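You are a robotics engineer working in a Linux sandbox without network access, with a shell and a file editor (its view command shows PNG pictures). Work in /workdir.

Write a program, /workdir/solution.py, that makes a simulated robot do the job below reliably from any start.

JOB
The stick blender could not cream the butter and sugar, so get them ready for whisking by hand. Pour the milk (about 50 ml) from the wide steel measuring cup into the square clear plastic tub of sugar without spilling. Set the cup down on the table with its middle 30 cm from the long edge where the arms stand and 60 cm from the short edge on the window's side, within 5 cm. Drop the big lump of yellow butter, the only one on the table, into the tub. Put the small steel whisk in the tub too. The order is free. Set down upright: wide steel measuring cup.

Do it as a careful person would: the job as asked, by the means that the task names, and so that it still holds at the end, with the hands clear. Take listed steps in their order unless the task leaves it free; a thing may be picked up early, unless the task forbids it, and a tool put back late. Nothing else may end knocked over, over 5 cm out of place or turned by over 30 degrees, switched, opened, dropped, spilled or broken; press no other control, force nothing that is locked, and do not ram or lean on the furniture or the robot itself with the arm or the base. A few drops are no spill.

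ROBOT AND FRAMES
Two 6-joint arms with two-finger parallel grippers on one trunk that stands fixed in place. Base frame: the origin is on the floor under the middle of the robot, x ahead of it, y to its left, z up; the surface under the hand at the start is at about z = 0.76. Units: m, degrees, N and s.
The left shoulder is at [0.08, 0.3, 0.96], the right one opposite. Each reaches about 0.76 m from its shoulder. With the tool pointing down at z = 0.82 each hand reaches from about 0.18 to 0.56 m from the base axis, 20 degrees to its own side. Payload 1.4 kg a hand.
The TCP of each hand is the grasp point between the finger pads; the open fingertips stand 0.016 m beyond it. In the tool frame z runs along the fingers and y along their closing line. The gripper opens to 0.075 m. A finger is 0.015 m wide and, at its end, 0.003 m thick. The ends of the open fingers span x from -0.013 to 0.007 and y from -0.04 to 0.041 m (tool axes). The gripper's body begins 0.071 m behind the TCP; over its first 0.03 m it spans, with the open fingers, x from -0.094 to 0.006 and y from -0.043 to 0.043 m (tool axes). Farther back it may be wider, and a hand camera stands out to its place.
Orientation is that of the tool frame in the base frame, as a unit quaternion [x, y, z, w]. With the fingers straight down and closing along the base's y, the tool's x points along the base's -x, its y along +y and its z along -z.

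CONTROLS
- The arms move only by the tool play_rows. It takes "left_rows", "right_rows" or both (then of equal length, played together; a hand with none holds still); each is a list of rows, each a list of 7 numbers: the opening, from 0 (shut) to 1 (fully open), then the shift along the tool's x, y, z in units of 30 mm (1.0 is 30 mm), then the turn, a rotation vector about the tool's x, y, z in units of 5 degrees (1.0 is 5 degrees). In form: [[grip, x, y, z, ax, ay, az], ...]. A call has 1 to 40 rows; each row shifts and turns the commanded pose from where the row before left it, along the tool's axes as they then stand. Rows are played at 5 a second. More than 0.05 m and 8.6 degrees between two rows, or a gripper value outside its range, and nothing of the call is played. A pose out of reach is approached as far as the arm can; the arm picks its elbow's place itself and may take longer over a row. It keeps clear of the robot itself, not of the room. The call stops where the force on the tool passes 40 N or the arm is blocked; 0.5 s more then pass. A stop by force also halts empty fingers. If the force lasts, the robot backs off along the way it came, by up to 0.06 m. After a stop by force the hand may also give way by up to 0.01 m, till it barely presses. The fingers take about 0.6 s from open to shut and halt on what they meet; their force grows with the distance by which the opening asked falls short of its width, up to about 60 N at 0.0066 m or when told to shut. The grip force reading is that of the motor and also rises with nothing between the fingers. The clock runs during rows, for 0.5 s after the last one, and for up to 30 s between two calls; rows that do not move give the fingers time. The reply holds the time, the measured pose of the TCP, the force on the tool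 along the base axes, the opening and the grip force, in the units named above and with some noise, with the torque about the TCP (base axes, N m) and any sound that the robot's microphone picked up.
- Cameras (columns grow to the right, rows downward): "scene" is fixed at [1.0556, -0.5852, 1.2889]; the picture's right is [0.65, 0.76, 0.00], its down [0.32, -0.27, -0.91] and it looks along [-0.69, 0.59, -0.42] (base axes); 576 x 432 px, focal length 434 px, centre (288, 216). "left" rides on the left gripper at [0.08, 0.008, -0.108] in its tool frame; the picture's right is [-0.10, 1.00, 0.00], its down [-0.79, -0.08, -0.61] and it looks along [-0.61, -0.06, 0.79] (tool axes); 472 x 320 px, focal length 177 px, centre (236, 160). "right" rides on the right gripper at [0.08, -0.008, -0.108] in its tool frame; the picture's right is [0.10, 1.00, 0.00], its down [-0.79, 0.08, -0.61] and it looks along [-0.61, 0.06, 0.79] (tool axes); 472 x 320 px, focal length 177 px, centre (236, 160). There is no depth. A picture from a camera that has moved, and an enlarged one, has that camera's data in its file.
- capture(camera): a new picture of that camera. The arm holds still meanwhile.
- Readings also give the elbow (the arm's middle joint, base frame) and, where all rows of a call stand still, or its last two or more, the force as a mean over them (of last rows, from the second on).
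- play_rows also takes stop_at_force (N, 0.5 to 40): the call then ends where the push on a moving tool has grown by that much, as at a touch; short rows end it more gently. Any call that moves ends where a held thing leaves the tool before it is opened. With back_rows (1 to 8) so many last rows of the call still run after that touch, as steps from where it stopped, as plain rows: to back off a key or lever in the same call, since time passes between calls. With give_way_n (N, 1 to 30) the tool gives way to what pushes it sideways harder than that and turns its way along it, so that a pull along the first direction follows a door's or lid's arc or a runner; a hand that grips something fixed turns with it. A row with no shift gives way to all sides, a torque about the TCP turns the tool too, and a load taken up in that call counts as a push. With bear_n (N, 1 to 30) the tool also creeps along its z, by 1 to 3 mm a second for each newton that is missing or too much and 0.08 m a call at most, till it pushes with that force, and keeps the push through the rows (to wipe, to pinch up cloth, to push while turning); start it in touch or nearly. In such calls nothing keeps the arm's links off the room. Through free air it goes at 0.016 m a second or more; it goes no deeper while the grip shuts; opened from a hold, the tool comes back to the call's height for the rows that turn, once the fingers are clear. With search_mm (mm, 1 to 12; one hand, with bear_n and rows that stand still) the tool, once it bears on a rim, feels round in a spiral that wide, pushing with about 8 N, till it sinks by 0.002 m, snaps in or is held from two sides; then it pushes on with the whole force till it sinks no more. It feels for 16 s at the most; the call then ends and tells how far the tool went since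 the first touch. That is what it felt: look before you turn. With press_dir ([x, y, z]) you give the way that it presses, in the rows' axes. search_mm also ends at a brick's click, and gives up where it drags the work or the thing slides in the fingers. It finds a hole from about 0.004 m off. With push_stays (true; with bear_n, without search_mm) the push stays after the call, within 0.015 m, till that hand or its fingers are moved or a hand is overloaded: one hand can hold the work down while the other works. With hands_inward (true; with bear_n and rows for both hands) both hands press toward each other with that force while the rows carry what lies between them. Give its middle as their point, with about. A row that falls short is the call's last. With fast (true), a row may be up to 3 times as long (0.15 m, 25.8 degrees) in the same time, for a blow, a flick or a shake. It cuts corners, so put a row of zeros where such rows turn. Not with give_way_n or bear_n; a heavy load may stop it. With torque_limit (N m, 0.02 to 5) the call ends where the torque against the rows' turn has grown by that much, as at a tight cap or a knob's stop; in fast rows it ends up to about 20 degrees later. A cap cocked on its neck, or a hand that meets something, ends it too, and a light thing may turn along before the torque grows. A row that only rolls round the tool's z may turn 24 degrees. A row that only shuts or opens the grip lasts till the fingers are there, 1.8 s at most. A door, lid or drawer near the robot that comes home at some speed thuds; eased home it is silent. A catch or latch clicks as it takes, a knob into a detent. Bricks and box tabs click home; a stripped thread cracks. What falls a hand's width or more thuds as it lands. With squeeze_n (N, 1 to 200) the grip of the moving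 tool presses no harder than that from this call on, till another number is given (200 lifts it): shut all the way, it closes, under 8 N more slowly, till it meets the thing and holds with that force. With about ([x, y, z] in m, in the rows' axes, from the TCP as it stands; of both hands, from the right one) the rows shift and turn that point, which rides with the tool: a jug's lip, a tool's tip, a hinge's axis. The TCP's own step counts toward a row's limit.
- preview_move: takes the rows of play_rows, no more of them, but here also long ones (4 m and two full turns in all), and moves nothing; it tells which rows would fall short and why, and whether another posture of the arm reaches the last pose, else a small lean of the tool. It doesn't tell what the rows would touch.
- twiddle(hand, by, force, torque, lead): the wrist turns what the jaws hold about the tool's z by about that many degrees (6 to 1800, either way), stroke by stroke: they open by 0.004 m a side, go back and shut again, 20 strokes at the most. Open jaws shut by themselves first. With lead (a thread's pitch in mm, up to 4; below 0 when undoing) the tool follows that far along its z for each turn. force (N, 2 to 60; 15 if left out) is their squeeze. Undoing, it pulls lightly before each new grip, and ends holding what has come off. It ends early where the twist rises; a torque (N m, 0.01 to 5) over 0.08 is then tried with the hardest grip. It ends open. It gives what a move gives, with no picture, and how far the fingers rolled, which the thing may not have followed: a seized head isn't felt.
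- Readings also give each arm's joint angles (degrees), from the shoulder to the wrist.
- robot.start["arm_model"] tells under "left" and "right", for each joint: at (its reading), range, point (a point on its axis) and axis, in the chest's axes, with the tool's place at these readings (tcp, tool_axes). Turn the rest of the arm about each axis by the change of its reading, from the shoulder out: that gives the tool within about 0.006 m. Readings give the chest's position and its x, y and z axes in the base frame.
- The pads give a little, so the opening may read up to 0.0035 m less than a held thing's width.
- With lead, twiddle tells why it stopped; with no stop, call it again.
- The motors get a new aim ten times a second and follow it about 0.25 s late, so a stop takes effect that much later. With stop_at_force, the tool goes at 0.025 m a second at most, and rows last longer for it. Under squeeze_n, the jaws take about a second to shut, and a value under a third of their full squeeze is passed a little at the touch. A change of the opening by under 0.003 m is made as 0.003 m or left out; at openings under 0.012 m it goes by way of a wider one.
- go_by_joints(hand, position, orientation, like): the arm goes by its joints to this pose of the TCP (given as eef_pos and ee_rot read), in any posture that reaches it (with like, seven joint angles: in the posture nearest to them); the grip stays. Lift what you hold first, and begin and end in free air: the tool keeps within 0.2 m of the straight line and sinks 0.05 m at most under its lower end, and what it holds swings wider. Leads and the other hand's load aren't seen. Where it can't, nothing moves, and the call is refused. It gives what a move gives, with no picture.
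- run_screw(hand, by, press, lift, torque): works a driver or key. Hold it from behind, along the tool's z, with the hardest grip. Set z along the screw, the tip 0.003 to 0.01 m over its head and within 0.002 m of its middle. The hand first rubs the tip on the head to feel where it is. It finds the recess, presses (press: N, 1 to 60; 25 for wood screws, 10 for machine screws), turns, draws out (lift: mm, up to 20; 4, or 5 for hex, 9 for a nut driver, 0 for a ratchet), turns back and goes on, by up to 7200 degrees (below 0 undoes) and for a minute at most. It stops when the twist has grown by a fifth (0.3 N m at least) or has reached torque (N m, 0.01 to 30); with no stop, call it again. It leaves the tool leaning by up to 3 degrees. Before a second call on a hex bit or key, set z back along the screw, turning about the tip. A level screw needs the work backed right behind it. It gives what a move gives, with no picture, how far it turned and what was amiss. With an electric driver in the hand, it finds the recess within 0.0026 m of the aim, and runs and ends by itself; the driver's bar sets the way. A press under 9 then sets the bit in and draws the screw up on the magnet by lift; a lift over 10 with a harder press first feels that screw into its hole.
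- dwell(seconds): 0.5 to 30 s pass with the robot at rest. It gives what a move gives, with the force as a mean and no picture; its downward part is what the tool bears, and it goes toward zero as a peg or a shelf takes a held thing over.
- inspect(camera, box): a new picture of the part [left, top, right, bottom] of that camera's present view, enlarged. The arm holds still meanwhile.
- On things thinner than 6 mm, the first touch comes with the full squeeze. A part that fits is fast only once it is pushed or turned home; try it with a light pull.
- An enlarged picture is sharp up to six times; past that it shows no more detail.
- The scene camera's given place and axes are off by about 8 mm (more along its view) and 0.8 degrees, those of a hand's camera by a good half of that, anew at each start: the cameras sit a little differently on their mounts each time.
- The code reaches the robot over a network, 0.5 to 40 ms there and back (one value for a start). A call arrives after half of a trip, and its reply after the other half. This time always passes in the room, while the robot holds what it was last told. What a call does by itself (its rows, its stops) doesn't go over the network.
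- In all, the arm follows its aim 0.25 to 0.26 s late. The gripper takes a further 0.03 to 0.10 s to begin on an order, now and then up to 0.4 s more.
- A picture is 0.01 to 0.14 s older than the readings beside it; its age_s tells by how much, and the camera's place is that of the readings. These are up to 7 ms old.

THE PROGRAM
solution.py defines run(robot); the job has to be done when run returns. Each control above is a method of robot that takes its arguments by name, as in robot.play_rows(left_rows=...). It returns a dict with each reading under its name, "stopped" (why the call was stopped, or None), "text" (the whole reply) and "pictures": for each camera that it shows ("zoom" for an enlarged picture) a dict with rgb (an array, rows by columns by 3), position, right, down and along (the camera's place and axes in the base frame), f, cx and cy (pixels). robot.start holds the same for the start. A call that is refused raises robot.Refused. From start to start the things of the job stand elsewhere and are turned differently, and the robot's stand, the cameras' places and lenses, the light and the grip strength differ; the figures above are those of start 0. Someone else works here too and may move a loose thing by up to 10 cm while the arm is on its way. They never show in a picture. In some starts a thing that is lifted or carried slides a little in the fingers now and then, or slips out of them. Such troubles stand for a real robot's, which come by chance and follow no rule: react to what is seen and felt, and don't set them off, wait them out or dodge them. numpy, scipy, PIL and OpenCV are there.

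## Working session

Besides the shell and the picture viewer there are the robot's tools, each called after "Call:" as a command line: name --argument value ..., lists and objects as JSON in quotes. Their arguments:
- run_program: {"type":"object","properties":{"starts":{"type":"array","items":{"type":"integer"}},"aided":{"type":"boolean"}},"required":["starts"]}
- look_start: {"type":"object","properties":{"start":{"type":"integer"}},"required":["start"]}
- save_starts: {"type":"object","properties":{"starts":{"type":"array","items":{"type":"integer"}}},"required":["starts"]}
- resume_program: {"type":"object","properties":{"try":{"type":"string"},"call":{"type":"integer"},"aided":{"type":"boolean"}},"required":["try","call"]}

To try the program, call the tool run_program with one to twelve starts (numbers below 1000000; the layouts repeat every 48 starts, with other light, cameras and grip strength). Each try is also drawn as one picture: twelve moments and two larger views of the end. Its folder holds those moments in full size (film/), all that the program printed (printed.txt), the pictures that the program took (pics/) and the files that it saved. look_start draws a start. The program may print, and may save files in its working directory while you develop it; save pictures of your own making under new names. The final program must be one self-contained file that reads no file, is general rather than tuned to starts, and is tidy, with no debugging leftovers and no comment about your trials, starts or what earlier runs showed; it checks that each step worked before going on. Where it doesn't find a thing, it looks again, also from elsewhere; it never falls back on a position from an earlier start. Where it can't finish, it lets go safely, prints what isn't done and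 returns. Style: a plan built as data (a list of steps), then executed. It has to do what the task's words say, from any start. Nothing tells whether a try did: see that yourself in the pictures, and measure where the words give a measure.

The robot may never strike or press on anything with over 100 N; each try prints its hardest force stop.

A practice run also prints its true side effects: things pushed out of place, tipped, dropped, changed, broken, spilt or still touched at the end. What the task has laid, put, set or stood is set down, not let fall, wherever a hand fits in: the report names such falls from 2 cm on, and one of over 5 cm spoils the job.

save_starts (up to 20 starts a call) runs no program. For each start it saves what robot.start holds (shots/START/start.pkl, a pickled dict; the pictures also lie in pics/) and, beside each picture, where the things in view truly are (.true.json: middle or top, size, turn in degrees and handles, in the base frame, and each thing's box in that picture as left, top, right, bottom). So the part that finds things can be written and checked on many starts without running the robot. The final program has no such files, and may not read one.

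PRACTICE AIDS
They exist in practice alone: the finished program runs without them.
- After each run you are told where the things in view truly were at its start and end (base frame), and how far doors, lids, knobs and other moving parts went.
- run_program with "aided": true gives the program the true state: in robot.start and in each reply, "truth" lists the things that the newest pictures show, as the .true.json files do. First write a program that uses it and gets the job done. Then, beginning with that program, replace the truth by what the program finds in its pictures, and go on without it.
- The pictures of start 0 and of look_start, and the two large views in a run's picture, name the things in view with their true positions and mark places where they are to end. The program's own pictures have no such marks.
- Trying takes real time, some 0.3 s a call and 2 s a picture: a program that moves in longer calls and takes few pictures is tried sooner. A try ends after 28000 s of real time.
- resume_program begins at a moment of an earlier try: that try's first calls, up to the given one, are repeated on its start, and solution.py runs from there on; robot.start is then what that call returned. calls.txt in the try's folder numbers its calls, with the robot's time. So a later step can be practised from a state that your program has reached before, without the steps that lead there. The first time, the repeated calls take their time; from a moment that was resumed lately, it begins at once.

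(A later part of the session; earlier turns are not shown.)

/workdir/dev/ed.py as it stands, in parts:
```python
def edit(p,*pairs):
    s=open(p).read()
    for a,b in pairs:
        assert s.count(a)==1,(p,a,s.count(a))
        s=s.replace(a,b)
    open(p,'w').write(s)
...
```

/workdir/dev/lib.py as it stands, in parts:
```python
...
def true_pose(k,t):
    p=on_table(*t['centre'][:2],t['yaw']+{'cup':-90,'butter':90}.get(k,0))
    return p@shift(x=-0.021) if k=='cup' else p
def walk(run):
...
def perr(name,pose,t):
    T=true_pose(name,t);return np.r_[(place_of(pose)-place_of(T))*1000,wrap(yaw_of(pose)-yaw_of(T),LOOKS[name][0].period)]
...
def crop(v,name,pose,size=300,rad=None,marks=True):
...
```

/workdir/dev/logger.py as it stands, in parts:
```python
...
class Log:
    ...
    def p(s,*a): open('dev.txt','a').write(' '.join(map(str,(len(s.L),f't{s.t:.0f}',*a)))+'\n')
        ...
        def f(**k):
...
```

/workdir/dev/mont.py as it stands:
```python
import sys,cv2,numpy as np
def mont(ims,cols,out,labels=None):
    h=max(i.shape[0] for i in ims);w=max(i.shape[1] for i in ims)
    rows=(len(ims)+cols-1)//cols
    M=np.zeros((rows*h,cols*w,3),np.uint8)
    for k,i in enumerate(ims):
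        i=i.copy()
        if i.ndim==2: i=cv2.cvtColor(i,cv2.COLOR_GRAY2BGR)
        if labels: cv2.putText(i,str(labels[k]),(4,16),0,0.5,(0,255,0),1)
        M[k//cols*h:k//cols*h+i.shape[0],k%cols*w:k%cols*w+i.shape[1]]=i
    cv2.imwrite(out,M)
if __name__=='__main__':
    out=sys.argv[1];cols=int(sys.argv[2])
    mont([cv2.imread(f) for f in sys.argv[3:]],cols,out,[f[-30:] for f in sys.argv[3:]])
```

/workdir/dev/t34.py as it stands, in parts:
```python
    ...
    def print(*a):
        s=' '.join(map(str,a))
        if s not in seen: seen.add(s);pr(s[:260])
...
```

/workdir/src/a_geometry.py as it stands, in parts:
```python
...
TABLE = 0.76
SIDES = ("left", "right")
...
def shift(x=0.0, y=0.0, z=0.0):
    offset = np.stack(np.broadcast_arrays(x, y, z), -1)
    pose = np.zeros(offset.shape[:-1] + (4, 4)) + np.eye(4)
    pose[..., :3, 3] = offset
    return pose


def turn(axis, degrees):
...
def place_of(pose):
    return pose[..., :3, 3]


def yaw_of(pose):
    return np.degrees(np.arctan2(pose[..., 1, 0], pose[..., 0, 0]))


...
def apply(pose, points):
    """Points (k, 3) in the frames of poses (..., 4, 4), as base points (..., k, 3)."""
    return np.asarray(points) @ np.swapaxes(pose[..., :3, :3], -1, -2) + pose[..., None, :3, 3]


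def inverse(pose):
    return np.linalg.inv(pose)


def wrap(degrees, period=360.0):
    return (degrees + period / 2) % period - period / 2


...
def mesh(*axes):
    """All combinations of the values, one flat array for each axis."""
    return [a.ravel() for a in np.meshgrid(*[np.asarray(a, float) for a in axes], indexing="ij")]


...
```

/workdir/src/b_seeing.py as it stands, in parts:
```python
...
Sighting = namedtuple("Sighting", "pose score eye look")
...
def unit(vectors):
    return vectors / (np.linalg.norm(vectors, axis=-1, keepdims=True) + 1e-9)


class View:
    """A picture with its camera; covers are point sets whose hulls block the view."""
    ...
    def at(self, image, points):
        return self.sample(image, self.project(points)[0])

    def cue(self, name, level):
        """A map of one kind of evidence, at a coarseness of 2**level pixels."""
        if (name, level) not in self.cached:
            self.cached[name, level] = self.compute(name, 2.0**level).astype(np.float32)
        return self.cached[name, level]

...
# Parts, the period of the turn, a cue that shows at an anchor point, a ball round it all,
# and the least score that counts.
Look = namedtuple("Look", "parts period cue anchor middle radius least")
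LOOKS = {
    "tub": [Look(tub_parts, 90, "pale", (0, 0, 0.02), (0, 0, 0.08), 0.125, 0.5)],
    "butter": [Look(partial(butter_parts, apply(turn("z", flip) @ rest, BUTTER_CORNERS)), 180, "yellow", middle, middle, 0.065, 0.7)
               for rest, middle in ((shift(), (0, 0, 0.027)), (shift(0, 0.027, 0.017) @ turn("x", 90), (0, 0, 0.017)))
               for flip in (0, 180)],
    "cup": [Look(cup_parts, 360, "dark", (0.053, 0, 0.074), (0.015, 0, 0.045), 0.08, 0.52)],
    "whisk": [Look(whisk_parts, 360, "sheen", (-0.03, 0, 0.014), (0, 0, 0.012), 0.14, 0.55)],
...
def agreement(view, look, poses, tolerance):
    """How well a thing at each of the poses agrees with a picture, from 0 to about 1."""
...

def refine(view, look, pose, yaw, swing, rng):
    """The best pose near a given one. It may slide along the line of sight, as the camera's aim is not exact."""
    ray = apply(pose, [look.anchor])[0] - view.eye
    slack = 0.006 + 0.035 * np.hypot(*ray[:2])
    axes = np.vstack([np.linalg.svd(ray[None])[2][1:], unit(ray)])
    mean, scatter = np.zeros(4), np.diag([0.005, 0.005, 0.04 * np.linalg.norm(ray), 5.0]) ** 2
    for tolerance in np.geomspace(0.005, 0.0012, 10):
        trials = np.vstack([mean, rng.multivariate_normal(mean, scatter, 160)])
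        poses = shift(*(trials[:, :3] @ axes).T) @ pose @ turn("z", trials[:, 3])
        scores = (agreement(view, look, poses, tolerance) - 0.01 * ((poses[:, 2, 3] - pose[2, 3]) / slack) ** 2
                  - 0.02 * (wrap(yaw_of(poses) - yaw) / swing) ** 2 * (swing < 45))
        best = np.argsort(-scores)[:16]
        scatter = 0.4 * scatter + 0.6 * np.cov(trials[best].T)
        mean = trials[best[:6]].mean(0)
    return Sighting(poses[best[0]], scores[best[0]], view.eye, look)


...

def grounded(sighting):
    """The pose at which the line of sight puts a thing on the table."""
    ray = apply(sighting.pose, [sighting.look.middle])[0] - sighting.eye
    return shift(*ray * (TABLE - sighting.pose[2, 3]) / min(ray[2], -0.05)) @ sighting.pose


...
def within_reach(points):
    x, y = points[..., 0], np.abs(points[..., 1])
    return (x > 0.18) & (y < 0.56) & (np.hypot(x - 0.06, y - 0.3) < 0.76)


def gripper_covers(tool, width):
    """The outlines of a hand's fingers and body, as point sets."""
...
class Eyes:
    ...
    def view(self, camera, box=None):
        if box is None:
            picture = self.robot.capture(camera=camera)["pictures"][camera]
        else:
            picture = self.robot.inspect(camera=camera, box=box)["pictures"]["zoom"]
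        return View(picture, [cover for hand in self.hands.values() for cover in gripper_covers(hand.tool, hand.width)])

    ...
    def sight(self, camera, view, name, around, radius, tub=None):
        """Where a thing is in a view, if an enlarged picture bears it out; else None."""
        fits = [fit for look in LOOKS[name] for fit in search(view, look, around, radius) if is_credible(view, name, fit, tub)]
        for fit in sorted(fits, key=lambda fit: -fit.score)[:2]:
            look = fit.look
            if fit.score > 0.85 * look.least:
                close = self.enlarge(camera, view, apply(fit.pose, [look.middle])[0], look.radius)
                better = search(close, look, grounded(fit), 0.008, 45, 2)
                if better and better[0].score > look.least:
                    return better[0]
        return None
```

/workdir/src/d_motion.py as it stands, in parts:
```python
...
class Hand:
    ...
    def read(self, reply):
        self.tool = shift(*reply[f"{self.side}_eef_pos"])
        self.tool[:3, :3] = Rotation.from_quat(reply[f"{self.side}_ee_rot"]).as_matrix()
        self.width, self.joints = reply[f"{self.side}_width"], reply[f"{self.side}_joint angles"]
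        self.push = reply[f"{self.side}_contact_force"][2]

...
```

View /workdir/v/a.png

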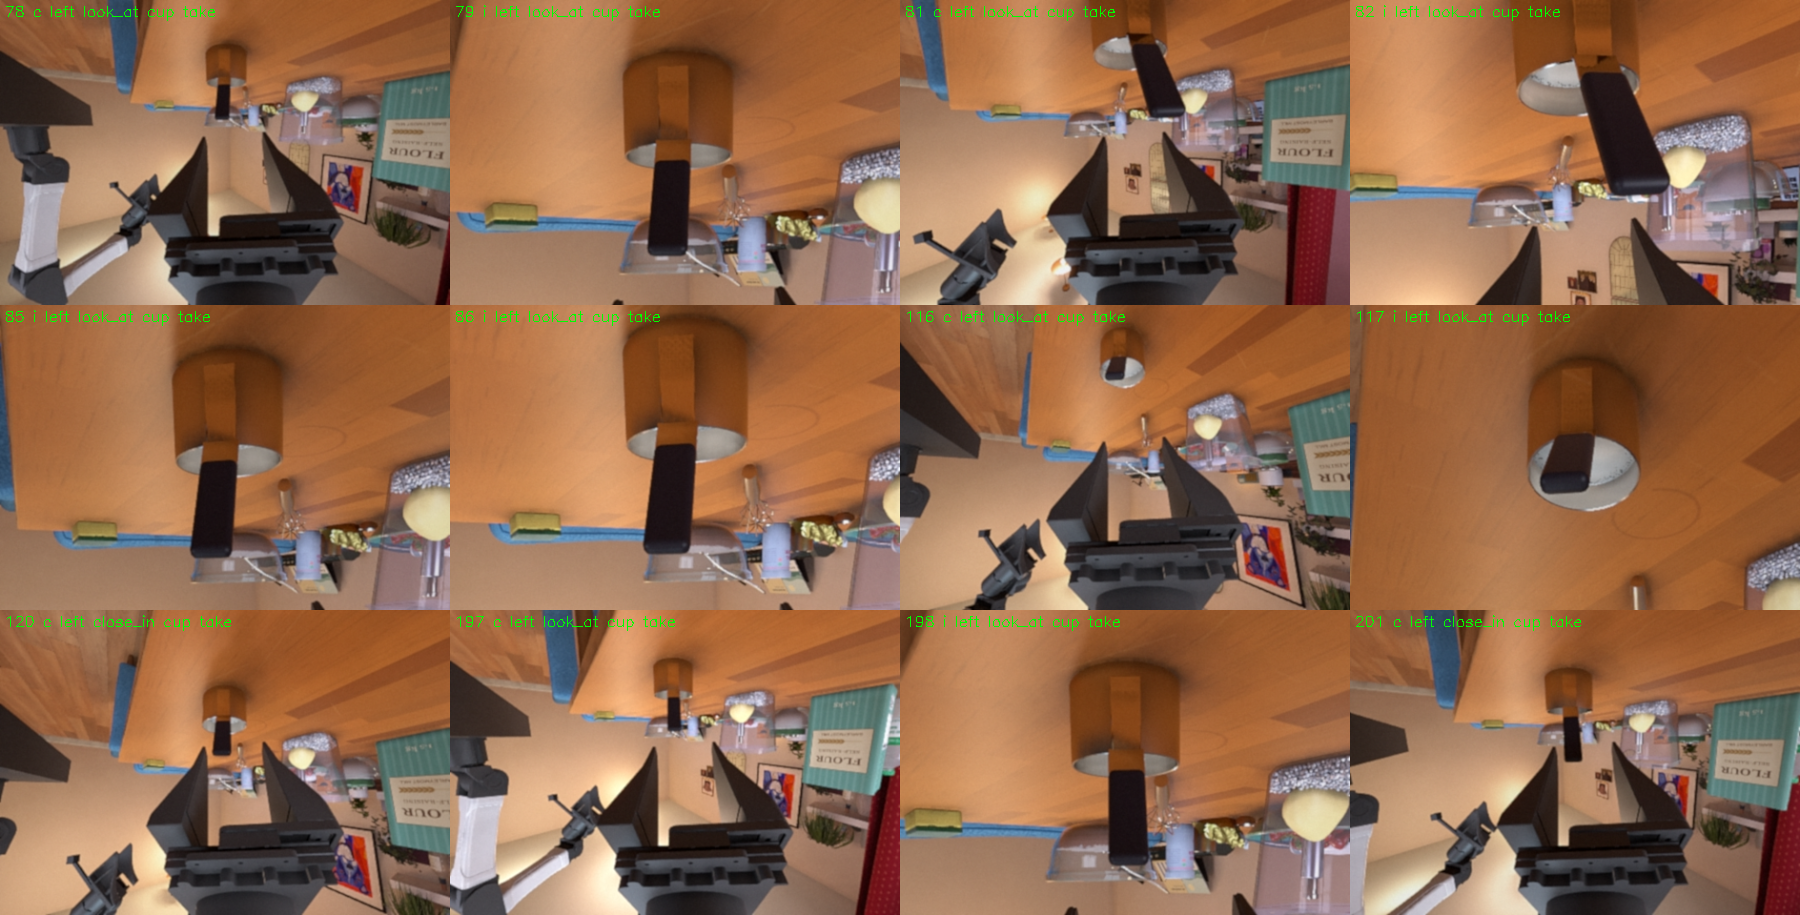

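```bash
cd /workdir; cat > dev/mkset.py <<'E'
exec(open('dev/lib.py').read())
import os
D=[]
for run in sorted(glob.glob('runs/01[012]_*')):
    if not os.path.exists(run+'/log.pkl'): continue
    cur=None;cnt=0
    for i,n,k,o,S in walk(run):
        tag=k.get('tag','')
        if n=='capture':
            cur=None
            m=re.match('(look_at|close_in) (\w+)',tag)
            if (m or tag.startswith('cup_is_at') or tag.startswith('measure_corner') or 'measure_corner' in tag) and cnt<60:
                kind,name=m.groups() if m else ('goal','cup') if 'cup_is' in tag else ('corner','tub')
                cur=dict(run=run[5:],i=i,kind=kind,name=name,cam=k['camera'],pic=list(o['pictures'].values())[0],zoom=[],T=S['T'],corner=S['corner'],
                         covers=[c for s in SIDES for c in gripper_covers(S['tool'][s],S['width'][s])],tool=S['tool'][k['camera']])
                D.append(cur);cnt+=1
        elif n=='inspect' and cur: cur['zoom'].append(o['pictures']['zoom'])
pickle.dump(D,open('dev/set.pkl','wb'))
from collections import Counter
print(Counter((d['kind'],d['name']) for d in D))
E
python3 dev/mkset.py; ls -la dev/set.pkl
```

```text
Counter({('look_at', 'cup'): 105, ('look_at', 'butter'): 75, ('look_at', 'whisk'): 70, ('close_in', 'cup'): 63, ('close_in', 'whisk'): 56, ('close_in', 'butter'): 49, ('corner', 'tub'): 33})
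-rw-r--r-- 1 agent agent 319354816 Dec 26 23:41 dev/set.pkl
/workdir/dev/mkset.py:11: SyntaxWarning: invalid escape sequence '\w'
  m=re.match('(look_at|close_in) (\w+)',tag)
```

```bash
cd /workdir; cp -r src dev/src_012; cat > dev/t48.py <<'E'
exec(open('dev/lib.py').read())
import time
D=pickle.load(open('dev/set.pkl','rb'))
old_refine,old_search=refine,search
def refine2(view, look, pose, yaw, height, swing, rng):
    ray = apply(pose, [look.anchor])[0] - view.eye
    slack = 0.006 + 0.035 * np.hypot(*ray[:2])
    axes = np.vstack([np.linalg.svd(ray[None])[2][1:], unit(ray)])
    slide = 0.04 * np.linalg.norm(ray) / np.clip(-1.4*unit(ray)[2], 0.25, 1)
    mean, scatter = np.zeros(4), np.diag([0.005, 0.005, slide, 5.0]) ** 2
    for tolerance in np.geomspace(0.005, 0.0012, 10):
        trials = np.vstack([mean, rng.multivariate_normal(mean, scatter, 160)])
        poses = shift(*(trials[:, :3] @ axes).T) @ pose @ turn("z", trials[:, 3])
        scores = (agreement(view, look, poses, tolerance) - 0.01 * ((poses[:, 2, 3] - height) / slack) ** 2
                  - 0.02 * (wrap(yaw_of(poses) - yaw) / swing) ** 2 * (swing < 45))
        best = np.argsort(-scores)[:16]
        scatter = 0.4 * scatter + 0.6 * np.cov(trials[best].T)
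        mean = trials[best[:6]].mean(0)
    return Sighting(poses[best[0]], scores[best[0]], view.eye, look)
def search2(view, look, around, radius, swing=180, count=4, height=None, rises=(0,)):
    height=around[2,3] if height is None else height
    dx, dy, dz = mesh(*[np.arange(-int(radius / 0.007), int(radius / 0.007) + 1) * 0.007] * 2, rises)
    anchors = apply(around, [look.anchor])[0] + np.c_[dx, dy, dz][np.hypot(dx, dy) <= radius]
    if radius > 0.06:
        anchors = anchors[(view.at(view.cue(look.cue, 1) * view.free, anchors) > 0.3) & within_reach(anchors)]
    if not len(anchors):
        return []
    steps = min(swing, look.period / 2) // 10
    k, yaw = mesh(np.arange(len(anchors)), yaw_of(around) + 10 * np.arange(-steps, steps + 1))
    poses = shift(*anchors[k.astype(int)].T) @ turn("z", yaw) @ shift(*-np.array(look.anchor))
    scores = np.concatenate([agreement(view, look, some, 0.005) for some in np.array_split(poses, len(poses) // 3000 + 1)])
    rng, fits = np.random.default_rng(0), []
    while len(fits) < count and scores.max() > 0:
        best = poses[np.argmax(scores)]
        fits.append(refine2(view, look, best, yaw_of(around), height, swing, rng))
        same = np.linalg.norm(place_of(poses) - place_of(best), axis=-1) < min(0.025, radius / 2)
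        scores[same & (np.abs(wrap(yaw_of(poses) - yaw_of(best), look.period)) < look.period / 9)] = 0
    return sorted(fits, key=lambda fit: -fit.score)
def sight(d,mode):
    name=d['name'];v=View(d['pic'],d['covers']);around=true_pose(name,d['T'][name])@shift(0.01,-0.008,0)
    if mode==0: fits=[f for l in LOOKS[name] for f in old_search(v,l,around,0.17)]
    else: fits=[f for l in LOOKS[name] for f in search2(v,l,around,0.17,rises=(0,) if mode==1 else (-0.014,0,0.014))]
    fits=sorted(fits,key=lambda f:-f.score)
    if not fits or not d['zoom']: return None,None
    z=View(d['zoom'][0],d['covers']);f=fits[0]
    b=old_search(z,f.look,grounded(f),0.008,45,2) if mode==0 else search2(z,f.look,f.pose,0.008,45,2,TABLE)
    return f,b[0] if b else None
if __name__=='__main__':
  name=sys.argv[1];R=[];tm=np.zeros(3)
  for d in D:
    if d['kind']=='look_at' and d['name']==name and d['zoom']:
        T=true_pose(name,d['T'][name]);ray=apply(T,[LOOKS[name][0].middle])[0]-d['pic']['position'];el=np.degrees(np.arcsin(-unit(ray)[2]))
        row=[];txt=''
        for m in range(3):
            t=time.time();f,b=sight(d,m);tm[m]+=time.time()-t
            if b is None: row+=[0,999];txt+=' | none';continue
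            e=perr(name,b.pose,d['T'][name]);row+=[b.score,e[:3]@unit(ray)];txt+=f' | {f.score:.2f} {b.score:.2f} d{row[-1]:5.0f} yaw{e[3]:5.0f}'
        R.append(row)
        if abs(row[0]-row[2])>0.04 or abs(row[0]-row[4])>0.04: print(d['run'],d['i'],f'el{el:.0f} r{np.linalg.norm(ray):.2f}',txt)
  R=np.array(R);print(len(R),'mean score',(R[:,::2].mean(0)*100),'median|d|',np.median(np.abs(R[:,1::2]),0),'p90',np.percentile(np.abs(R[:,1::2]),90,0),'t',tm)
E
python3 dev/t48.py cup
```

```text
012_start18 78 el16 r0.24  | 0.80 0.52 d  122 yaw   15 | 0.80 0.74 d   12 yaw    4 | 0.80 0.74 d   12 yaw    4
012_start18 84 el20 r0.21  | 0.71 0.52 d   78 yaw   18 | 0.71 0.68 d    6 yaw    6 | 0.71 0.71 d   11 yaw    9
012_start18 107 el16 r0.25  | 0.81 0.54 d  139 yaw   -6 | 0.81 0.75 d   12 yaw    3 | 0.80 0.75 d   11 yaw    4
012_start18 113 el40 r0.22  | 0.67 0.60 d    3 yaw    0 | 0.67 0.66 d   74 yaw  -10 | 0.67 0.66 d   72 yaw   -9
012_start18 130 el18 r0.22  | 0.76 0.55 d  121 yaw   -8 | 0.76 0.74 d   12 yaw    7 | 0.76 0.74 d   13 yaw    7
012_start18 133 el28 r0.14  | 0.62 0.63 d   32 yaw   15 | 0.66 0.67 d    5 yaw   13 | 0.67 0.67 d    6 yaw   13
012_start18 136 el18 r0.21  | 0.63 0.61 d   71 yaw   -6 | 0.78 0.78 d    8 yaw   -0 | 0.78 0.78 d    9 yaw   -0
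012_start18 142 el17 r0.23  | 0.76 0.57 d  114 yaw   -8 | 0.77 0.72 d   13 yaw    7 | 0.76 0.72 d   12 yaw    7
012_start18 145 el27 r0.15  | 0.65 0.64 d   19 yaw   11 | 0.69 0.68 d    6 yaw   15 | 0.68 0.68 d    6 yaw   15
012_start18 148 el17 r0.22  | 0.80 0.58 d   98 yaw   -7 | 0.81 0.74 d   11 yaw    6 | 0.80 0.74 d   12 yaw    6
012_start18 154 el17 r0.23  | 0.79 0.60 d   95 yaw   -8 | 0.79 0.74 d   11 yaw    0 | 0.79 0.74 d   11 yaw    0
012_start18 160 el16 r0.24  | 0.79 0.57 d   99 yaw   -7 | 0.79 0.73 d   12 yaw    6 | 0.79 0.73 d   12 yaw    6
012_start18 166 el16 r0.24  | 0.80 0.59 d  101 yaw   -4 | 0.81 0.73 d   12 yaw    6 | 0.80 0.73 d   12 yaw    6
012_start18 172 el18 r0.21  | 0.76 0.59 d   96 yaw   -7 | 0.76 0.74 d   11 yaw    6 | 0.76 0.74 d   10 yaw    6
012_start18 197 el16 r0.25  | 0.82 0.56 d  151 yaw   -8 | 0.82 0.74 d    6 yaw    3 | 0.81 0.74 d    8 yaw    3
012_start23 95 el15 r0.24  | 0.75 0.55 d  115 yaw   10 | 0.76 0.68 d   12 yaw    0 | 0.76 0.68 d   11 yaw    0
012_start23 101 el16 r0.22  | 0.60 0.66 d   68 yaw    5 | 0.80 0.78 d    1 yaw    1 | 0.79 0.78 d    1 yaw    2
012_start23 128 el16 r0.26  | 0.73 0.62 d   33 yaw  -11 | 0.73 0.67 d   11 yaw   -8 | 0.73 0.66 d   12 yaw   -2
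012_start23 131 el15 r0.24  | 0.55 0.53 d  110 yaw   11 | 0.74 0.68 d    9 yaw    1 | 0.74 0.68 d    9 yaw    1
012_start23 135 el28 r0.15  | 0.60 0.52 d   21 yaw   -9 | 0.62 0.57 d    1 yaw  -14 | 0.62 0.55 d    6 yaw  -12
012_start23 159 el16 r0.26  | 0.73 0.59 d   35 yaw   -5 | 0.73 0.69 d   11 yaw   -7 | 0.73 0.69 d   11 yaw   -8
012_start23 162 el17 r0.21  | 0.60 0.57 d  112 yaw  167 | 0.73 0.68 d    9 yaw    2 | 0.73 0.68 d   10 yaw    2
012_start23 191 el16 r0.23  | 0.73 0.54 d  105 yaw    9 | 0.74 0.74 d    9 yaw    1 | 0.73 0.74 d    9 yaw    1
012_start23 194 el28 r0.15  | 0.58 0.60 d    5 yaw  -10 | 0.59 0.56 d    6 yaw   -2 | 0.59 0.55 d    6 yaw   -2
012_start23 197 el16 r0.22  | 0.70 0.54 d   95 yaw   12 | 0.74 0.74 d    4 yaw   -2 | 0.73 0.74 d    4 yaw   -2
012_start23 203 el16 r0.22  | 0.61 0.54 d  104 yaw  164 | 0.74 0.76 d    8 yaw    1 | 0.73 0.76 d    9 yaw    1
102 mean score [72.3 75.7 75.7] median|d| [7.  5.9 6. ] p90 [104.8  13.   12.9] t [24.8 24.9 31.1]
```

```bash
cd /workdir; cat > dev/t49.py <<'E'
src=open('dev/t48.py').read().replace("__name__=='__main__'","False");exec(src)
ims=[];lab=[]
for d in D:
    if d['kind']=='look_at' and (d['run'],d['i']) in [('012_start18',78),('012_start18',113),('012_start18',116),('012_start23',95),('012_start23',101),('012_start23',135)]:
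        f,b=sight(d,1);z=View(d['zoom'][0],d['covers']);ims.append(crop(z,'cup',b.pose,560,0.065,1));lab.append(f"{d['run']} {d['i']} {b.score:.2f} {perr('cup',b.pose,d['T']['cup'])}")
mont(ims,3,'v/a.png',lab)
E
python3 dev/t49.py
```

```text
(no output)
```

View /workdir/v/a.png

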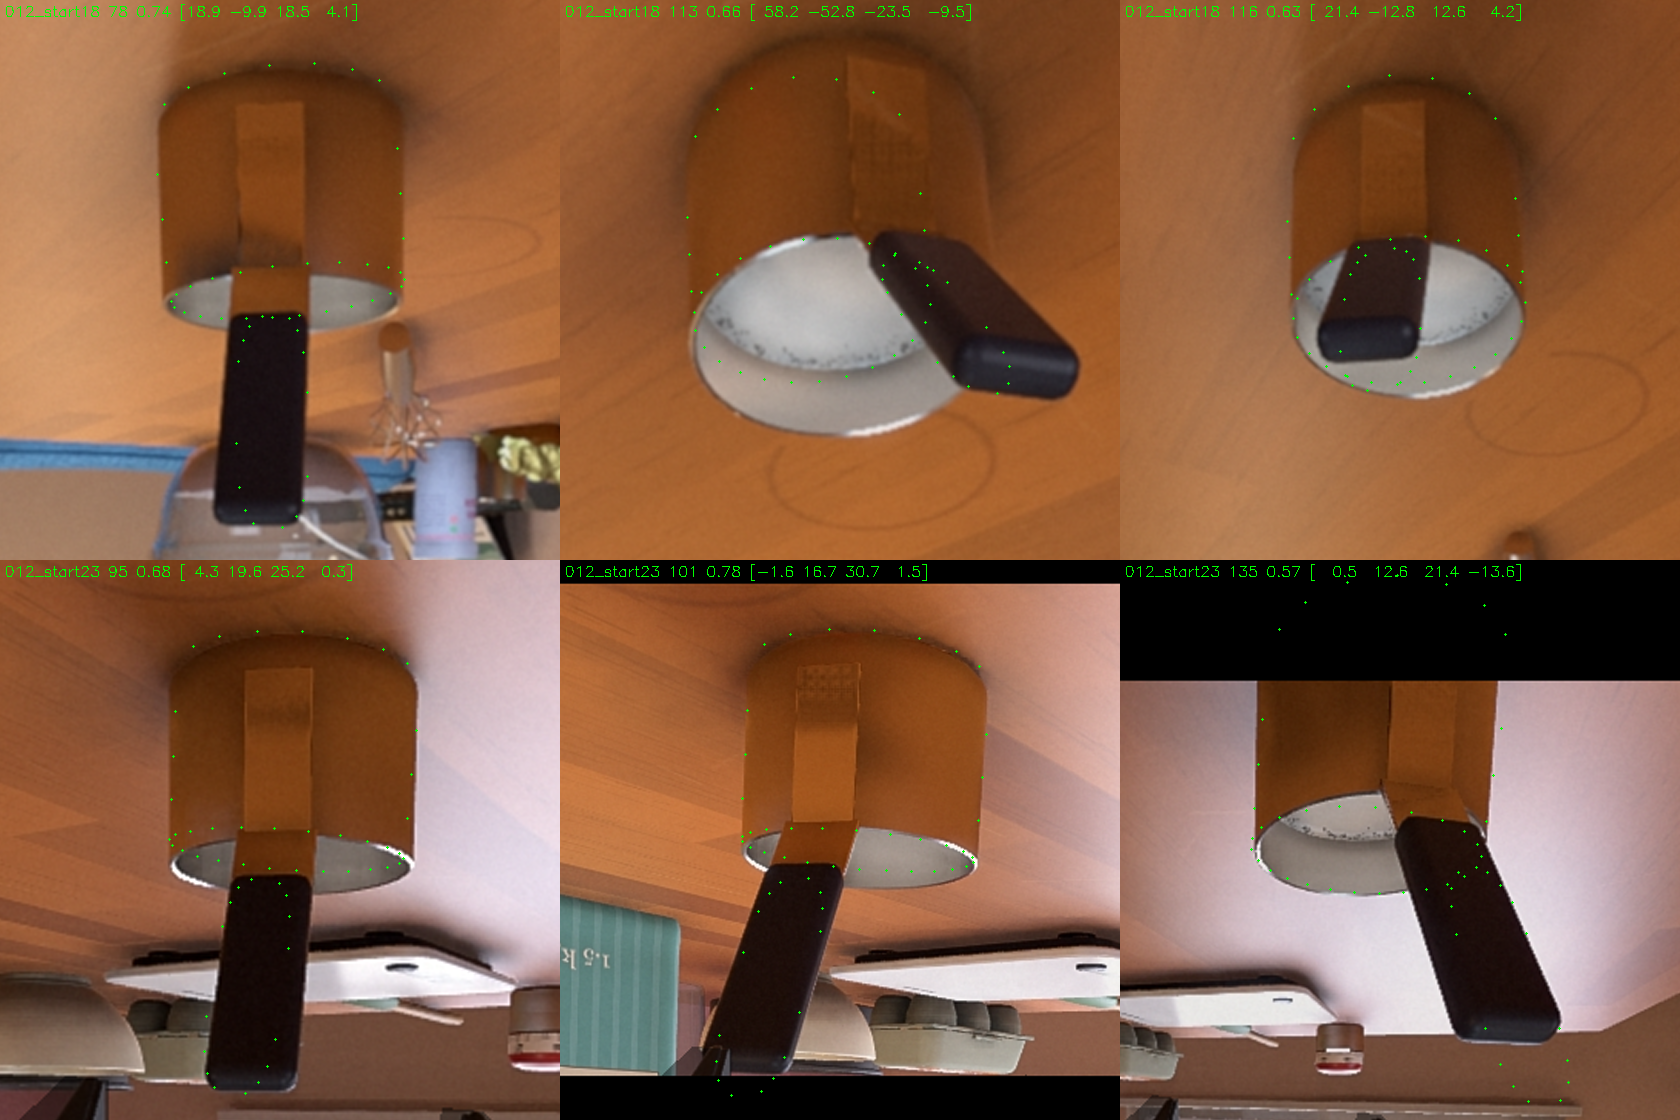

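```bash
cd /workdir; cat > dev/t50.py <<'E'
src=open('dev/t48.py').read().replace("__name__=='__main__'","False");exec(src)
MODE=['a'];LAST={}
def refine2(view, look, pose, yaw, height, swing, rng):
    anchor = apply(pose, [look.anchor])[0]
    ray = anchor - view.eye
    h=np.hypot(*ray[:2])
    slack = 0.006 + 0.035 * h
    axes = np.vstack([np.linalg.svd(ray[None])[2][1:], unit(ray)])
    slide = 0.04 * np.linalg.norm(ray) / np.clip(-1.4*unit(ray)[2], 0.25, 1)
    m=MODE[0]
    mean, scatter = np.zeros(6), np.diag([0.005, 0.005, slide, 5.0, 2.5*(m in 'bcd')+1e-3, 2.5*(m in 'c')+1e-3]) ** 2
    facing=shift(*anchor)@turn('z',np.degrees(np.arctan2(ray[1],ray[0])));local=inverse(facing)@pose
    for tolerance in np.geomspace(0.005, 0.0012, 10):
        trials = np.vstack([mean, rng.multivariate_normal(mean, scatter, 160)])
        steps=trials[:, :3] @ axes
        moved = shift(*steps.T) @ facing
        rise=steps[:,2]+pose[2,3]-height
        tilt=trials[:,4]-(m in 'ad')*np.degrees((steps[:,2]+pose[2,3]-TABLE)*h/(h*h+0.12**2))
        spun=turn('z',trials[:,3])@local
        scores = (agreement(view, look, moved@turn('y',tilt)@turn('x',trials[:,5])@spun, tolerance) - 0.01 * (rise / slack) ** 2
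                  - 0.02 * (wrap(yaw_of(pose)+trials[:,3] - yaw) / swing) ** 2 * (swing < 45)-0.01*((trials[:,4]/4)**2+(trials[:,5]/4)**2))
        best = np.argsort(-scores)[:16]
        scatter = 0.4 * scatter + 0.6 * np.cov(trials[best].T)
        mean = trials[best[:6]].mean(0)
    b=best[0];p=moved[b]@spun[b];LAST[p.tobytes()]=(tilt[b],trials[b,5],moved[b]@turn('y',tilt[b])@turn('x',trials[b,5])@spun[b])
    return Sighting(p, scores[b], view.eye, look)
if __name__=='__main__':
  R=[];name='cup'
  for d in D:
    if d['kind']=='look_at' and d['name']==name and d['zoom'] and not(d['run'] in('012_start18','012_start23') and d['i']>135):
        T=true_pose(name,d['T'][name]);A=LOOKS[name][0].anchor;ray=apply(T,[A])[0]-d['pic']['position'];el=np.degrees(np.arcsin(-unit(ray)[2]))
        row=[];txt=''
        for m in 'nabcd':
            MODE[0]=m;f,b=sight(d,1)
            if b is None: row+=[0,999];txt+=' | none';continue
            e=perr(name,b.pose,d['T'][name]);row+=[b.score,(np.linalg.norm(apply(b.pose,[A])[0]-b.eye)-np.linalg.norm(ray))*1000];txt+=f' | {b.score:.2f} d{row[-1]:4.0f} y{e[3]:3.0f} t{LAST[b.pose.tobytes()][0]:2.0f}'
        R.append(row)
        if np.ptp(row[::2])>0.07: print(d['run'],d['i'],f'el{el:.0f}',txt)
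  R=np.array(R);R=R[np.abs(R[:,1::2]).min(1)<40];print(len(R),'mean score',(R[:,::2].mean(0)*100),'median d',np.median(R[:,1::2],0),'median|d|',np.median(np.abs(R[:,1::2]),0),'p90',np.percentile(np.abs(R[:,1::2]),90,0),'max',np.abs(R[:,1::2]).max(0))
E
python3 dev/t50.py
```

```text
010_start1 101 el10  | 0.69 d   7 y -7 t-0 | 0.69 d   1 y -6 t-3 | 0.67 d   0 y -6 t-4 | 0.80 d   0 y -2 t-3 | 0.67 d   3 y -6 t-4
010_start10 133 el10  | 0.69 d   3 y -3 t-0 | 0.72 d   1 y -2 t 2 | 0.73 d   3 y -2 t 2 | 0.82 d   2 y  2 t 1 | 0.73 d   4 y -2 t 3
010_start12 156 el19  | 0.69 d  -8 y  1 t-0 | 0.70 d -10 y  2 t-1 | 0.69 d  -9 y  2 t-1 | 0.83 d  -6 y  0 t-0 | 0.69 d -11 y  1 t-1
010_start17 125 el17  | 0.74 d  13 y -1 t 0 | 0.75 d  10 y -0 t-1 | 0.76 d   7 y -1 t-3 | 0.82 d   8 y  2 t-3 | 0.77 d   7 y -1 t-3
010_start28 103 el11  | 0.73 d   7 y  1 t 0 | 0.74 d   6 y -2 t-1 | 0.78 d   4 y -2 t-3 | 0.85 d   4 y  1 t-2 | 0.78 d   5 y -2 t-3
010_start29 122 el11  | 0.74 d -12 y  2 t-0 | 0.82 d -11 y -2 t-3 | 0.84 d -14 y -2 t-4 | 0.84 d -14 y -2 t-4 | 0.85 d -14 y -2 t-4
010_start6 113 el11  | 0.74 d  -0 y  1 t-0 | 0.77 d  -4 y  5 t-1 | 0.82 d  -7 y  6 t-3 | 0.84 d  -5 y -1 t-3 | 0.82 d  -5 y  6 t-3
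010_start7 102 el11  | 0.65 d -12 y  4 t-0 | 0.63 d -16 y  4 t-2 | 0.63 d -16 y  6 t-3 | 0.81 d -17 y  3 t-2 | 0.63 d -20 y  5 t-4
011_start10 123 el10  | 0.77 d  -0 y -3 t 0 | 0.79 d   1 y -4 t 1 | 0.76 d  -1 y -3 t 1 | 0.86 d   3 y  3 t 0 | 0.77 d  -2 y -3 t 0
011_start12 103 el11  | 0.78 d  16 y -3 t 0 | 0.87 d  13 y -3 t-2 | 0.87 d  12 y -4 t-3 | 0.86 d  10 y -3 t-3 | 0.88 d  11 y -4 t-3
011_start13 103 el10  | 0.55 d   1 y  6 t-0 | 0.56 d   1 y  6 t-1 | 0.57 d  -3 y  6 t-3 | 0.68 d  -5 y -4 t-2 | 0.57 d  -3 y  6 t-3
011_start15 100 el11  | 0.77 d  27 y -5 t-0 | 0.84 d  20 y -4 t-3 | 0.79 d  17 y -4 t-4 | 0.85 d  18 y -1 t-3 | 0.79 d  20 y -2 t-4
011_start15 103 el14  | 0.74 d  23 y -4 t 0 | 0.80 d  19 y -3 t-4 | 0.79 d  19 y -3 t-4 | 0.82 d  19 y -2 t-4 | 0.80 d  19 y -4 t-4
011_start29 81 el53  | 0.87 d   1 y  1 t-0 | 0.90 d   1 y  2 t-1 | 0.94 d  10 y  2 t-2 | 0.95 d   8 y -0 t-1 | 0.93 d  10 y  3 t-1
011_start5 84 el12  | 0.76 d   3 y  1 t-0 | 0.78 d   2 y  5 t-1 | 0.77 d   1 y  5 t-1 | 0.84 d   2 y  2 t-1 | 0.78 d   0 y  5 t-2
011_start8 105 el20  | 0.72 d  11 y -1 t 0 | 0.72 d  10 y -5 t-1 | 0.72 d  11 y -5 t-1 | 0.81 d   8 y -1 t-1 | 0.72 d  10 y -5 t-1
012_start18 78 el11  | 0.74 d  15 y  4 t 0 | 0.74 d   9 y  4 t-4 | 0.74 d   9 y  4 t-3 | 0.84 d   8 y  3 t-4 | 0.74 d   9 y  4 t-3
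012_start18 81 el24  | 0.59 d  12 y -3 t 0 | 0.70 d   2 y  2 t-4 | 0.72 d   1 y  3 t-6 | 0.72 d  -0 y  4 t-5 | 0.73 d   1 y  3 t-6
012_start18 84 el15  | 0.71 d  16 y  9 t 0 | 0.73 d   7 y  7 t-4 | 0.71 d   6 y  6 t-5 | 0.80 d   7 y  4 t-3 | 0.73 d   4 y  6 t-5
012_start18 107 el11  | 0.75 d  15 y  3 t 0 | 0.80 d   6 y  7 t-5 | 0.80 d   8 y  7 t-4 | 0.83 d   8 y  5 t-4 | 0.80 d   6 y  7 t-5
012_start18 110 el29  | 0.61 d  19 y 16 t 0 | 0.65 d   6 y  5 t-3 | 0.69 d  41 y 16 t-4 | 0.75 d   6 y -1 t-2 | 0.65 d  21 y 13 t-6
012_start18 113 el40  | 0.66 d  80 y-10 t-0 | 0.76 d  -4 y  5 t-5 | 0.74 d  -3 y  5 t-5 | 0.76 d  -1 y  6 t-4 | 0.76 d  -2 y  5 t-5
012_start18 116 el42  | 0.63 d   9 y  4 t 0 | 0.74 d   4 y  4 t-3 | 0.76 d  12 y  8 t-4 | 0.84 d   9 y  3 t-4 | 0.76 d  10 y  7 t-4
012_start18 133 el22  | 0.67 d  16 y 14 t 0 | 0.68 d  17 y 13 t-3 | 0.64 d   6 y  4 t-5 | 0.78 d   7 y -1 t-2 | 0.65 d   5 y  4 t-6
012_start20 79 el12  | 0.79 d   2 y  2 t-0 | 0.84 d   0 y  2 t-1 | 0.86 d  -2 y  2 t-3 | 0.87 d  -1 y  1 t-3 | 0.86 d  -1 y  2 t-3
012_start21 215 el11  | 0.74 d   5 y  2 t 0 | 0.78 d   2 y  1 t-2 | 0.79 d   1 y  1 t-3 | 0.82 d   1 y -1 t-3 | 0.79 d  -0 y  1 t-3
012_start23 92 el11  | 0.68 d  14 y -8 t 0 | 0.68 d   7 y -3 t-4 | 0.67 d   6 y -2 t-6 | 0.78 d   6 y  2 t-4 | 0.68 d   3 y -2 t-7
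012_start23 95 el10  | 0.68 d  16 y  0 t 0 | 0.79 d   4 y -1 t-5 | 0.79 d   4 y -5 t-6 | 0.81 d   6 y -2 t-5 | 0.79 d   5 y -4 t-6
012_start23 98 el24  | 0.52 d  12 y -5 t 0 | 0.54 d  11 y -7 t-4 | 0.62 d  34 y-13 t-4 | 0.69 d   3 y  5 t-3 | 0.54 d   4 y -3 t-6
012_start23 101 el11  | 0.78 d   7 y  2 t 0 | 0.88 d   1 y  1 t-6 | 0.86 d   1 y  1 t-6 | 0.86 d   1 y  1 t-6 | 0.87 d   0 y  1 t-7
012_start23 128 el11  | 0.67 d  16 y -8 t 0 | 0.68 d   6 y -1 t-4 | 0.68 d   5 y -2 t-6 | 0.76 d   4 y -1 t-6 | 0.69 d   7 y -1 t-6
012_start23 131 el10  | 0.68 d  15 y  1 t-0 | 0.77 d   3 y -1 t-5 | 0.75 d   1 y -1 t-6 | 0.77 d   2 y  3 t-6 | 0.77 d   2 y -1 t-6
012_start23 135 el23  | 0.54 d  18 y-13 t 0 | 0.62 d  13 y-11 t-4 | 0.56 d   4 y -2 t-7 | 0.70 d   3 y  6 t-3 | 0.58 d   2 y -1 t-7
012_start24 110 el12  | 0.74 d   4 y  2 t-0 | 0.84 d   4 y -1 t-3 | 0.85 d   3 y -1 t-4 | 0.84 d   2 y -2 t-4 | 0.85 d   3 y -1 t-4
77 mean score [79.5 81.6 82.2 85.5 82.3] median d [2.4 1.2 0.9 0.7 0.6] median|d| [4.7 3.6 3.3 3.5 3.3] p90 [16.2 10.9 12.   9.2 10.6] max [79.7 20.1 41.3 18.7 20.8]
```

```bash
cd /workdir; cat dev/ed.py; cat > /tmp/e1.py <<'E'
import sys;sys.path.insert(0,'/workdir/dev')
from ed import *
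p='/workdir/src/b_seeing.py'
s=open(p).read()
a=s.index('def refine(');b=s.index('def grounded(')
new='''def refine(view, look, pose, height, yaw, swing, rng):
    """The best pose near a given one. As the camera's aim is not exact, it may leave the height that is
    expected, slide along the line of sight and seem to sway."""
    anchor = apply(pose, [look.anchor])[0]
    ray = anchor - view.eye
    slack = 0.006 + 0.035 * np.hypot(*ray[:2])
    slide = 0.04 * np.linalg.norm(ray) / np.clip(-1.4 * unit(ray)[2], 0.25, 1)
    axes = np.vstack([np.linalg.svd(ray[None])[2][1:], unit(ray)])
    mean, scatter = np.zeros(6), np.diag([0.005, 0.005, slide, 5.0, look.sway, look.sway]) ** 2
    for tolerance in np.geomspace(0.005, 0.0012, 10):
        trials = np.vstack([mean, rng.multivariate_normal(mean, scatter, 160)])
        pivots = shift(*(anchor + trials[:, :3] @ axes).T)
        upright = turn("z", yaw_of(pose) + trials[:, 3]) @ shift(*-np.array(look.anchor))
        poses, swayed = pivots @ upright, pivots @ turn("x", trials[:, 4]) @ turn("y", trials[:, 5]) @ upright
        doubt = (((poses[:, 2, 3] - height) / slack) ** 2 + ((trials[:, 4:] / 4) ** 2).sum(-1)
                 + 2 * (wrap(yaw_of(poses) - yaw) / swing) ** 2 * (swing < 45))
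        scores = agreement(view, look, swayed, tolerance) - 0.01 * doubt
        best = np.argsort(-scores)[:16]
        scatter = 0.4 * scatter + 0.6 * np.cov(trials[best].T)
        mean = trials[best[:6]].mean(0)
    return Sighting(poses[best[0]], scores[best[0]], view.eye, look)


def search(view, look, around, radius, swing=180, count=4, height=None):
    """Fits of a thing within a radius and a swing of a pose, best first; they keep near its height or a given one."""
    dx, dy = mesh(*[np.arange(-int(radius / 0.007), int(radius / 0.007) + 1) * 0.007] * 2)
    anchors = apply(around, [look.anchor])[0] + np.c_[dx, dy, 0 * dx][np.hypot(dx, dy) <= radius]
    if radius > 0.06:
        anchors = anchors[(view.at(view.cue(look.cue, 1) * view.free, anchors) > 0.3) & within_reach(anchors)]
    if not len(anchors):
        return []
    steps = min(swing, look.period / 2) // 10
    k, yaw = mesh(np.arange(len(anchors)), yaw_of(around) + 10 * np.arange(-steps, steps + 1))
    poses = shift(*anchors[k.astype(int)].T) @ turn("z", yaw) @ shift(*-np.array(look.anchor))
    scores = np.concatenate([agreement(view, look, some, 0.005) for some in np.array_split(poses, len(poses) // 1500 + 1)])
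    rng, fits = np.random.default_rng(0), []
    while len(fits) < count and scores.max() > 0:
        best = poses[np.argmax(scores)]
        fits.append(refine(view, look, best, height or around[2, 3], yaw_of(around), swing, rng))
        same = np.linalg.norm(place_of(poses) - place_of(best), axis=-1) < min(0.025, radius / 2)
        scores[same & (np.abs(wrap(yaw_of(poses) - yaw_of(best), look.period)) < look.period / 9)] = 0
    return sorted(fits, key=lambda fit: -fit.score)


'''
open(p,'w').write(s[:a]+new+s[b:])
edit(p,('''# and the least score that counts.
Look = namedtuple("Look", "parts period cue anchor middle radius least")''','''# the least score that counts, and by how much a sway shows.
Look = namedtuple("Look", "parts period cue anchor middle radius least sway", defaults=[0.0])'''),
('(0.015, 0, 0.045), 0.08, 0.52)]','(0.015, 0, 0.045), 0.08, 0.56, 2.5)]'),
('search(close, look, grounded(fit), 0.008, 45, 2)','search(close, look, fit.pose, 0.008, 45, 2, TABLE)'))
E
python3 /tmp/e1.py; cat > dev/t51.py <<'E'
exec(open('dev/lib.py').read())
D=pickle.load(open('dev/set.pkl','rb'))
OLD={}
for f in sorted(glob.glob('dev/src_012/[ab]*.py')): exec(open(f).read(),OLD)
def sight(d,M,new):
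    name=d['name'];v=M['View'](d['pic'],d['covers']);around=true_pose(name,d['T'][name])@shift(0.01,-0.008,0)
    fits=sorted([f for l in M['LOOKS'][name] for f in M['search'](v,l,around,0.17)],key=lambda f:-f.score)
    if not fits: return None
    z=M['View'](d['zoom'][0],d['covers']);f=fits[0]
    b=M['search'](z,f.look,f.pose,0.008,45,2,TABLE) if new else M['search'](z,f.look,grounded(f),0.008,45,2)
    return b[0] if b else None
for name in sys.argv[1:]:
  R=[]
  for d in D:
    if d['kind']=='look_at' and d['name']==name and d['zoom']:
        T=true_pose(name,d['T'][name]);A=LOOKS[name][0].anchor;ray=apply(T,[A])[0]-d['pic']['position'];el=np.degrees(np.arcsin(-unit(ray)[2]))
        row=[];txt=''
        for M,new in((OLD,0),(globals(),1)):
            b=sight(d,M,new)
            if b is None: row+=[0,999];txt+=' | none';continue
            P=grounded(b) if name=='whisk' else b.pose
            e=perr(name,P,d['T'][name]);row+=[b.score,(np.linalg.norm(apply(P,[A])[0]-b.eye)-np.linalg.norm(ray))*1000];txt+=f' | {b.score:.2f} d{row[-1]:4.0f} {e}'
        R.append(row)
        if row[0]-row[2]>0.03 or abs(row[3])>max(abs(row[1])+6,12): print(d['run'],d['i'],f'el{el:.0f}',txt)
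  R=np.array(R);R=R[np.abs(R[:,1::2]).min(1)<40];print(name,len(R),'mean score',(R[:,::2].mean(0)*100),'min',R[:,::2].min(0)*100,'median d',np.median(R[:,1::2],0),'median|d|',np.median(np.abs(R[:,1::2]),0),'p90',np.percentile(np.abs(R[:,1::2]),90,0),'max',np.abs(R[:,1::2]).max(0))
E
python3 dev/t51.py cup > /tmp/o1 & python3 dev/t51.py butter whisk; wait; cat /tmp/o1; cat dev/t43.py
```

```text
def edit(p,*pairs):
    s=open(p).read()
    for a,b in pairs:
        assert s.count(a)==1,(p,a,s.count(a))
        s=s.replace(a,b)
    open(p,'w').write(s)
def swap(p,a,b,new):
    s=open(p).read();i=s.index(a);j=s.index(b,i);open(p,'w').write(s[:i]+new+s[j:])
012_start21 110 el61  | 0.82 d  -4 [-8.4  7.1  2.6 87.3] | 0.78 d   4 [ -3.2   6.6  -4.8 -87.3]
butter 75 mean score [101.8 101.8] min [78.3 78.5] median d [-4.3 -4. ] median|d| [5.2 4.7] p90 [11.5 11.9] max [16.2 15.5]
whisk 64 mean score [79.3 79.4] min [69. 69.] median d [-0.6 -0.6] median|d| [3.8 3.7] p90 [8.6 8.4] max [29. 29.]
010_start29 122 el11  | 0.70 d  -4 [-13.8   8.   14.   -1.8] | 0.84 d -14 [-19.2  -0.   13.8  -1.9]
cup 100 mean score [73.8 84.1] min [51.7 65.6] median d [5.6 2.5] median|d| [8.1 4.7] p90 [105.8   8.8] max [219.9  21.3]
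# offline survey: enlarged pictures are cut from the captures
exec(open('dev/lib.py').read())
class R:
    def inspect(s,camera,box):
        p=s.p;l,t,r,b=box;H,W=p['rgb'].shape[:2];k=min(W/(r-l),H/(b-t))
        return {'pictures':{'zoom':dict(p,rgb=cv2.resize(p['rgb'][t:b,l:r],None,fx=k,fy=k,interpolation=cv2.INTER_CUBIC),f=p['f']*k,cx=(p['cx']-l)*k,cy=(p['cy']-t)*k)}}
H=namedtuple('H','tool width')
runs=sorted(glob.glob('runs/011*'))+[r for r in sorted(glob.glob('runs/010*')) if not glob.glob(r.replace('010','011'))]
for run in runs[int(sys.argv[1])::2]:
    sg={n:[] for n in LOOKS};found={};sure={};out=[]
    for i,n,k,o,S in walk(run):
        if n=='capture' and k['tag'].startswith('find - survey'):
            r=R();r.p=o['pictures'][k['camera']];E=Eyes(r,{s:H(S['tool'][s],S['width'][s]) for s in SIDES});v=View(r.p,[c for s in SIDES for c in gripper_covers(S['tool'][s],S['width'][s])]);T=S['T']
            for nm in('tub','whisk'):
                seen=E.sight(k['camera'],v,nm,*ANYWHERE,tub=found.get('tub'))
                if seen:
                    sg[nm].append((k['camera'],seen));found[nm],sure[nm]=consensus(sg[nm],[])
                    if nm=='whisk': out.append(('+' if gap(grounded(seen),true_pose(nm,T[nm]))[0]<.06 else '-')+f'{seen.score:.2f}')
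    print(run[5:],*out,perr('whisk',found['whisk'],T['whisk']).round() if 'whisk' in found else None,sure)
```

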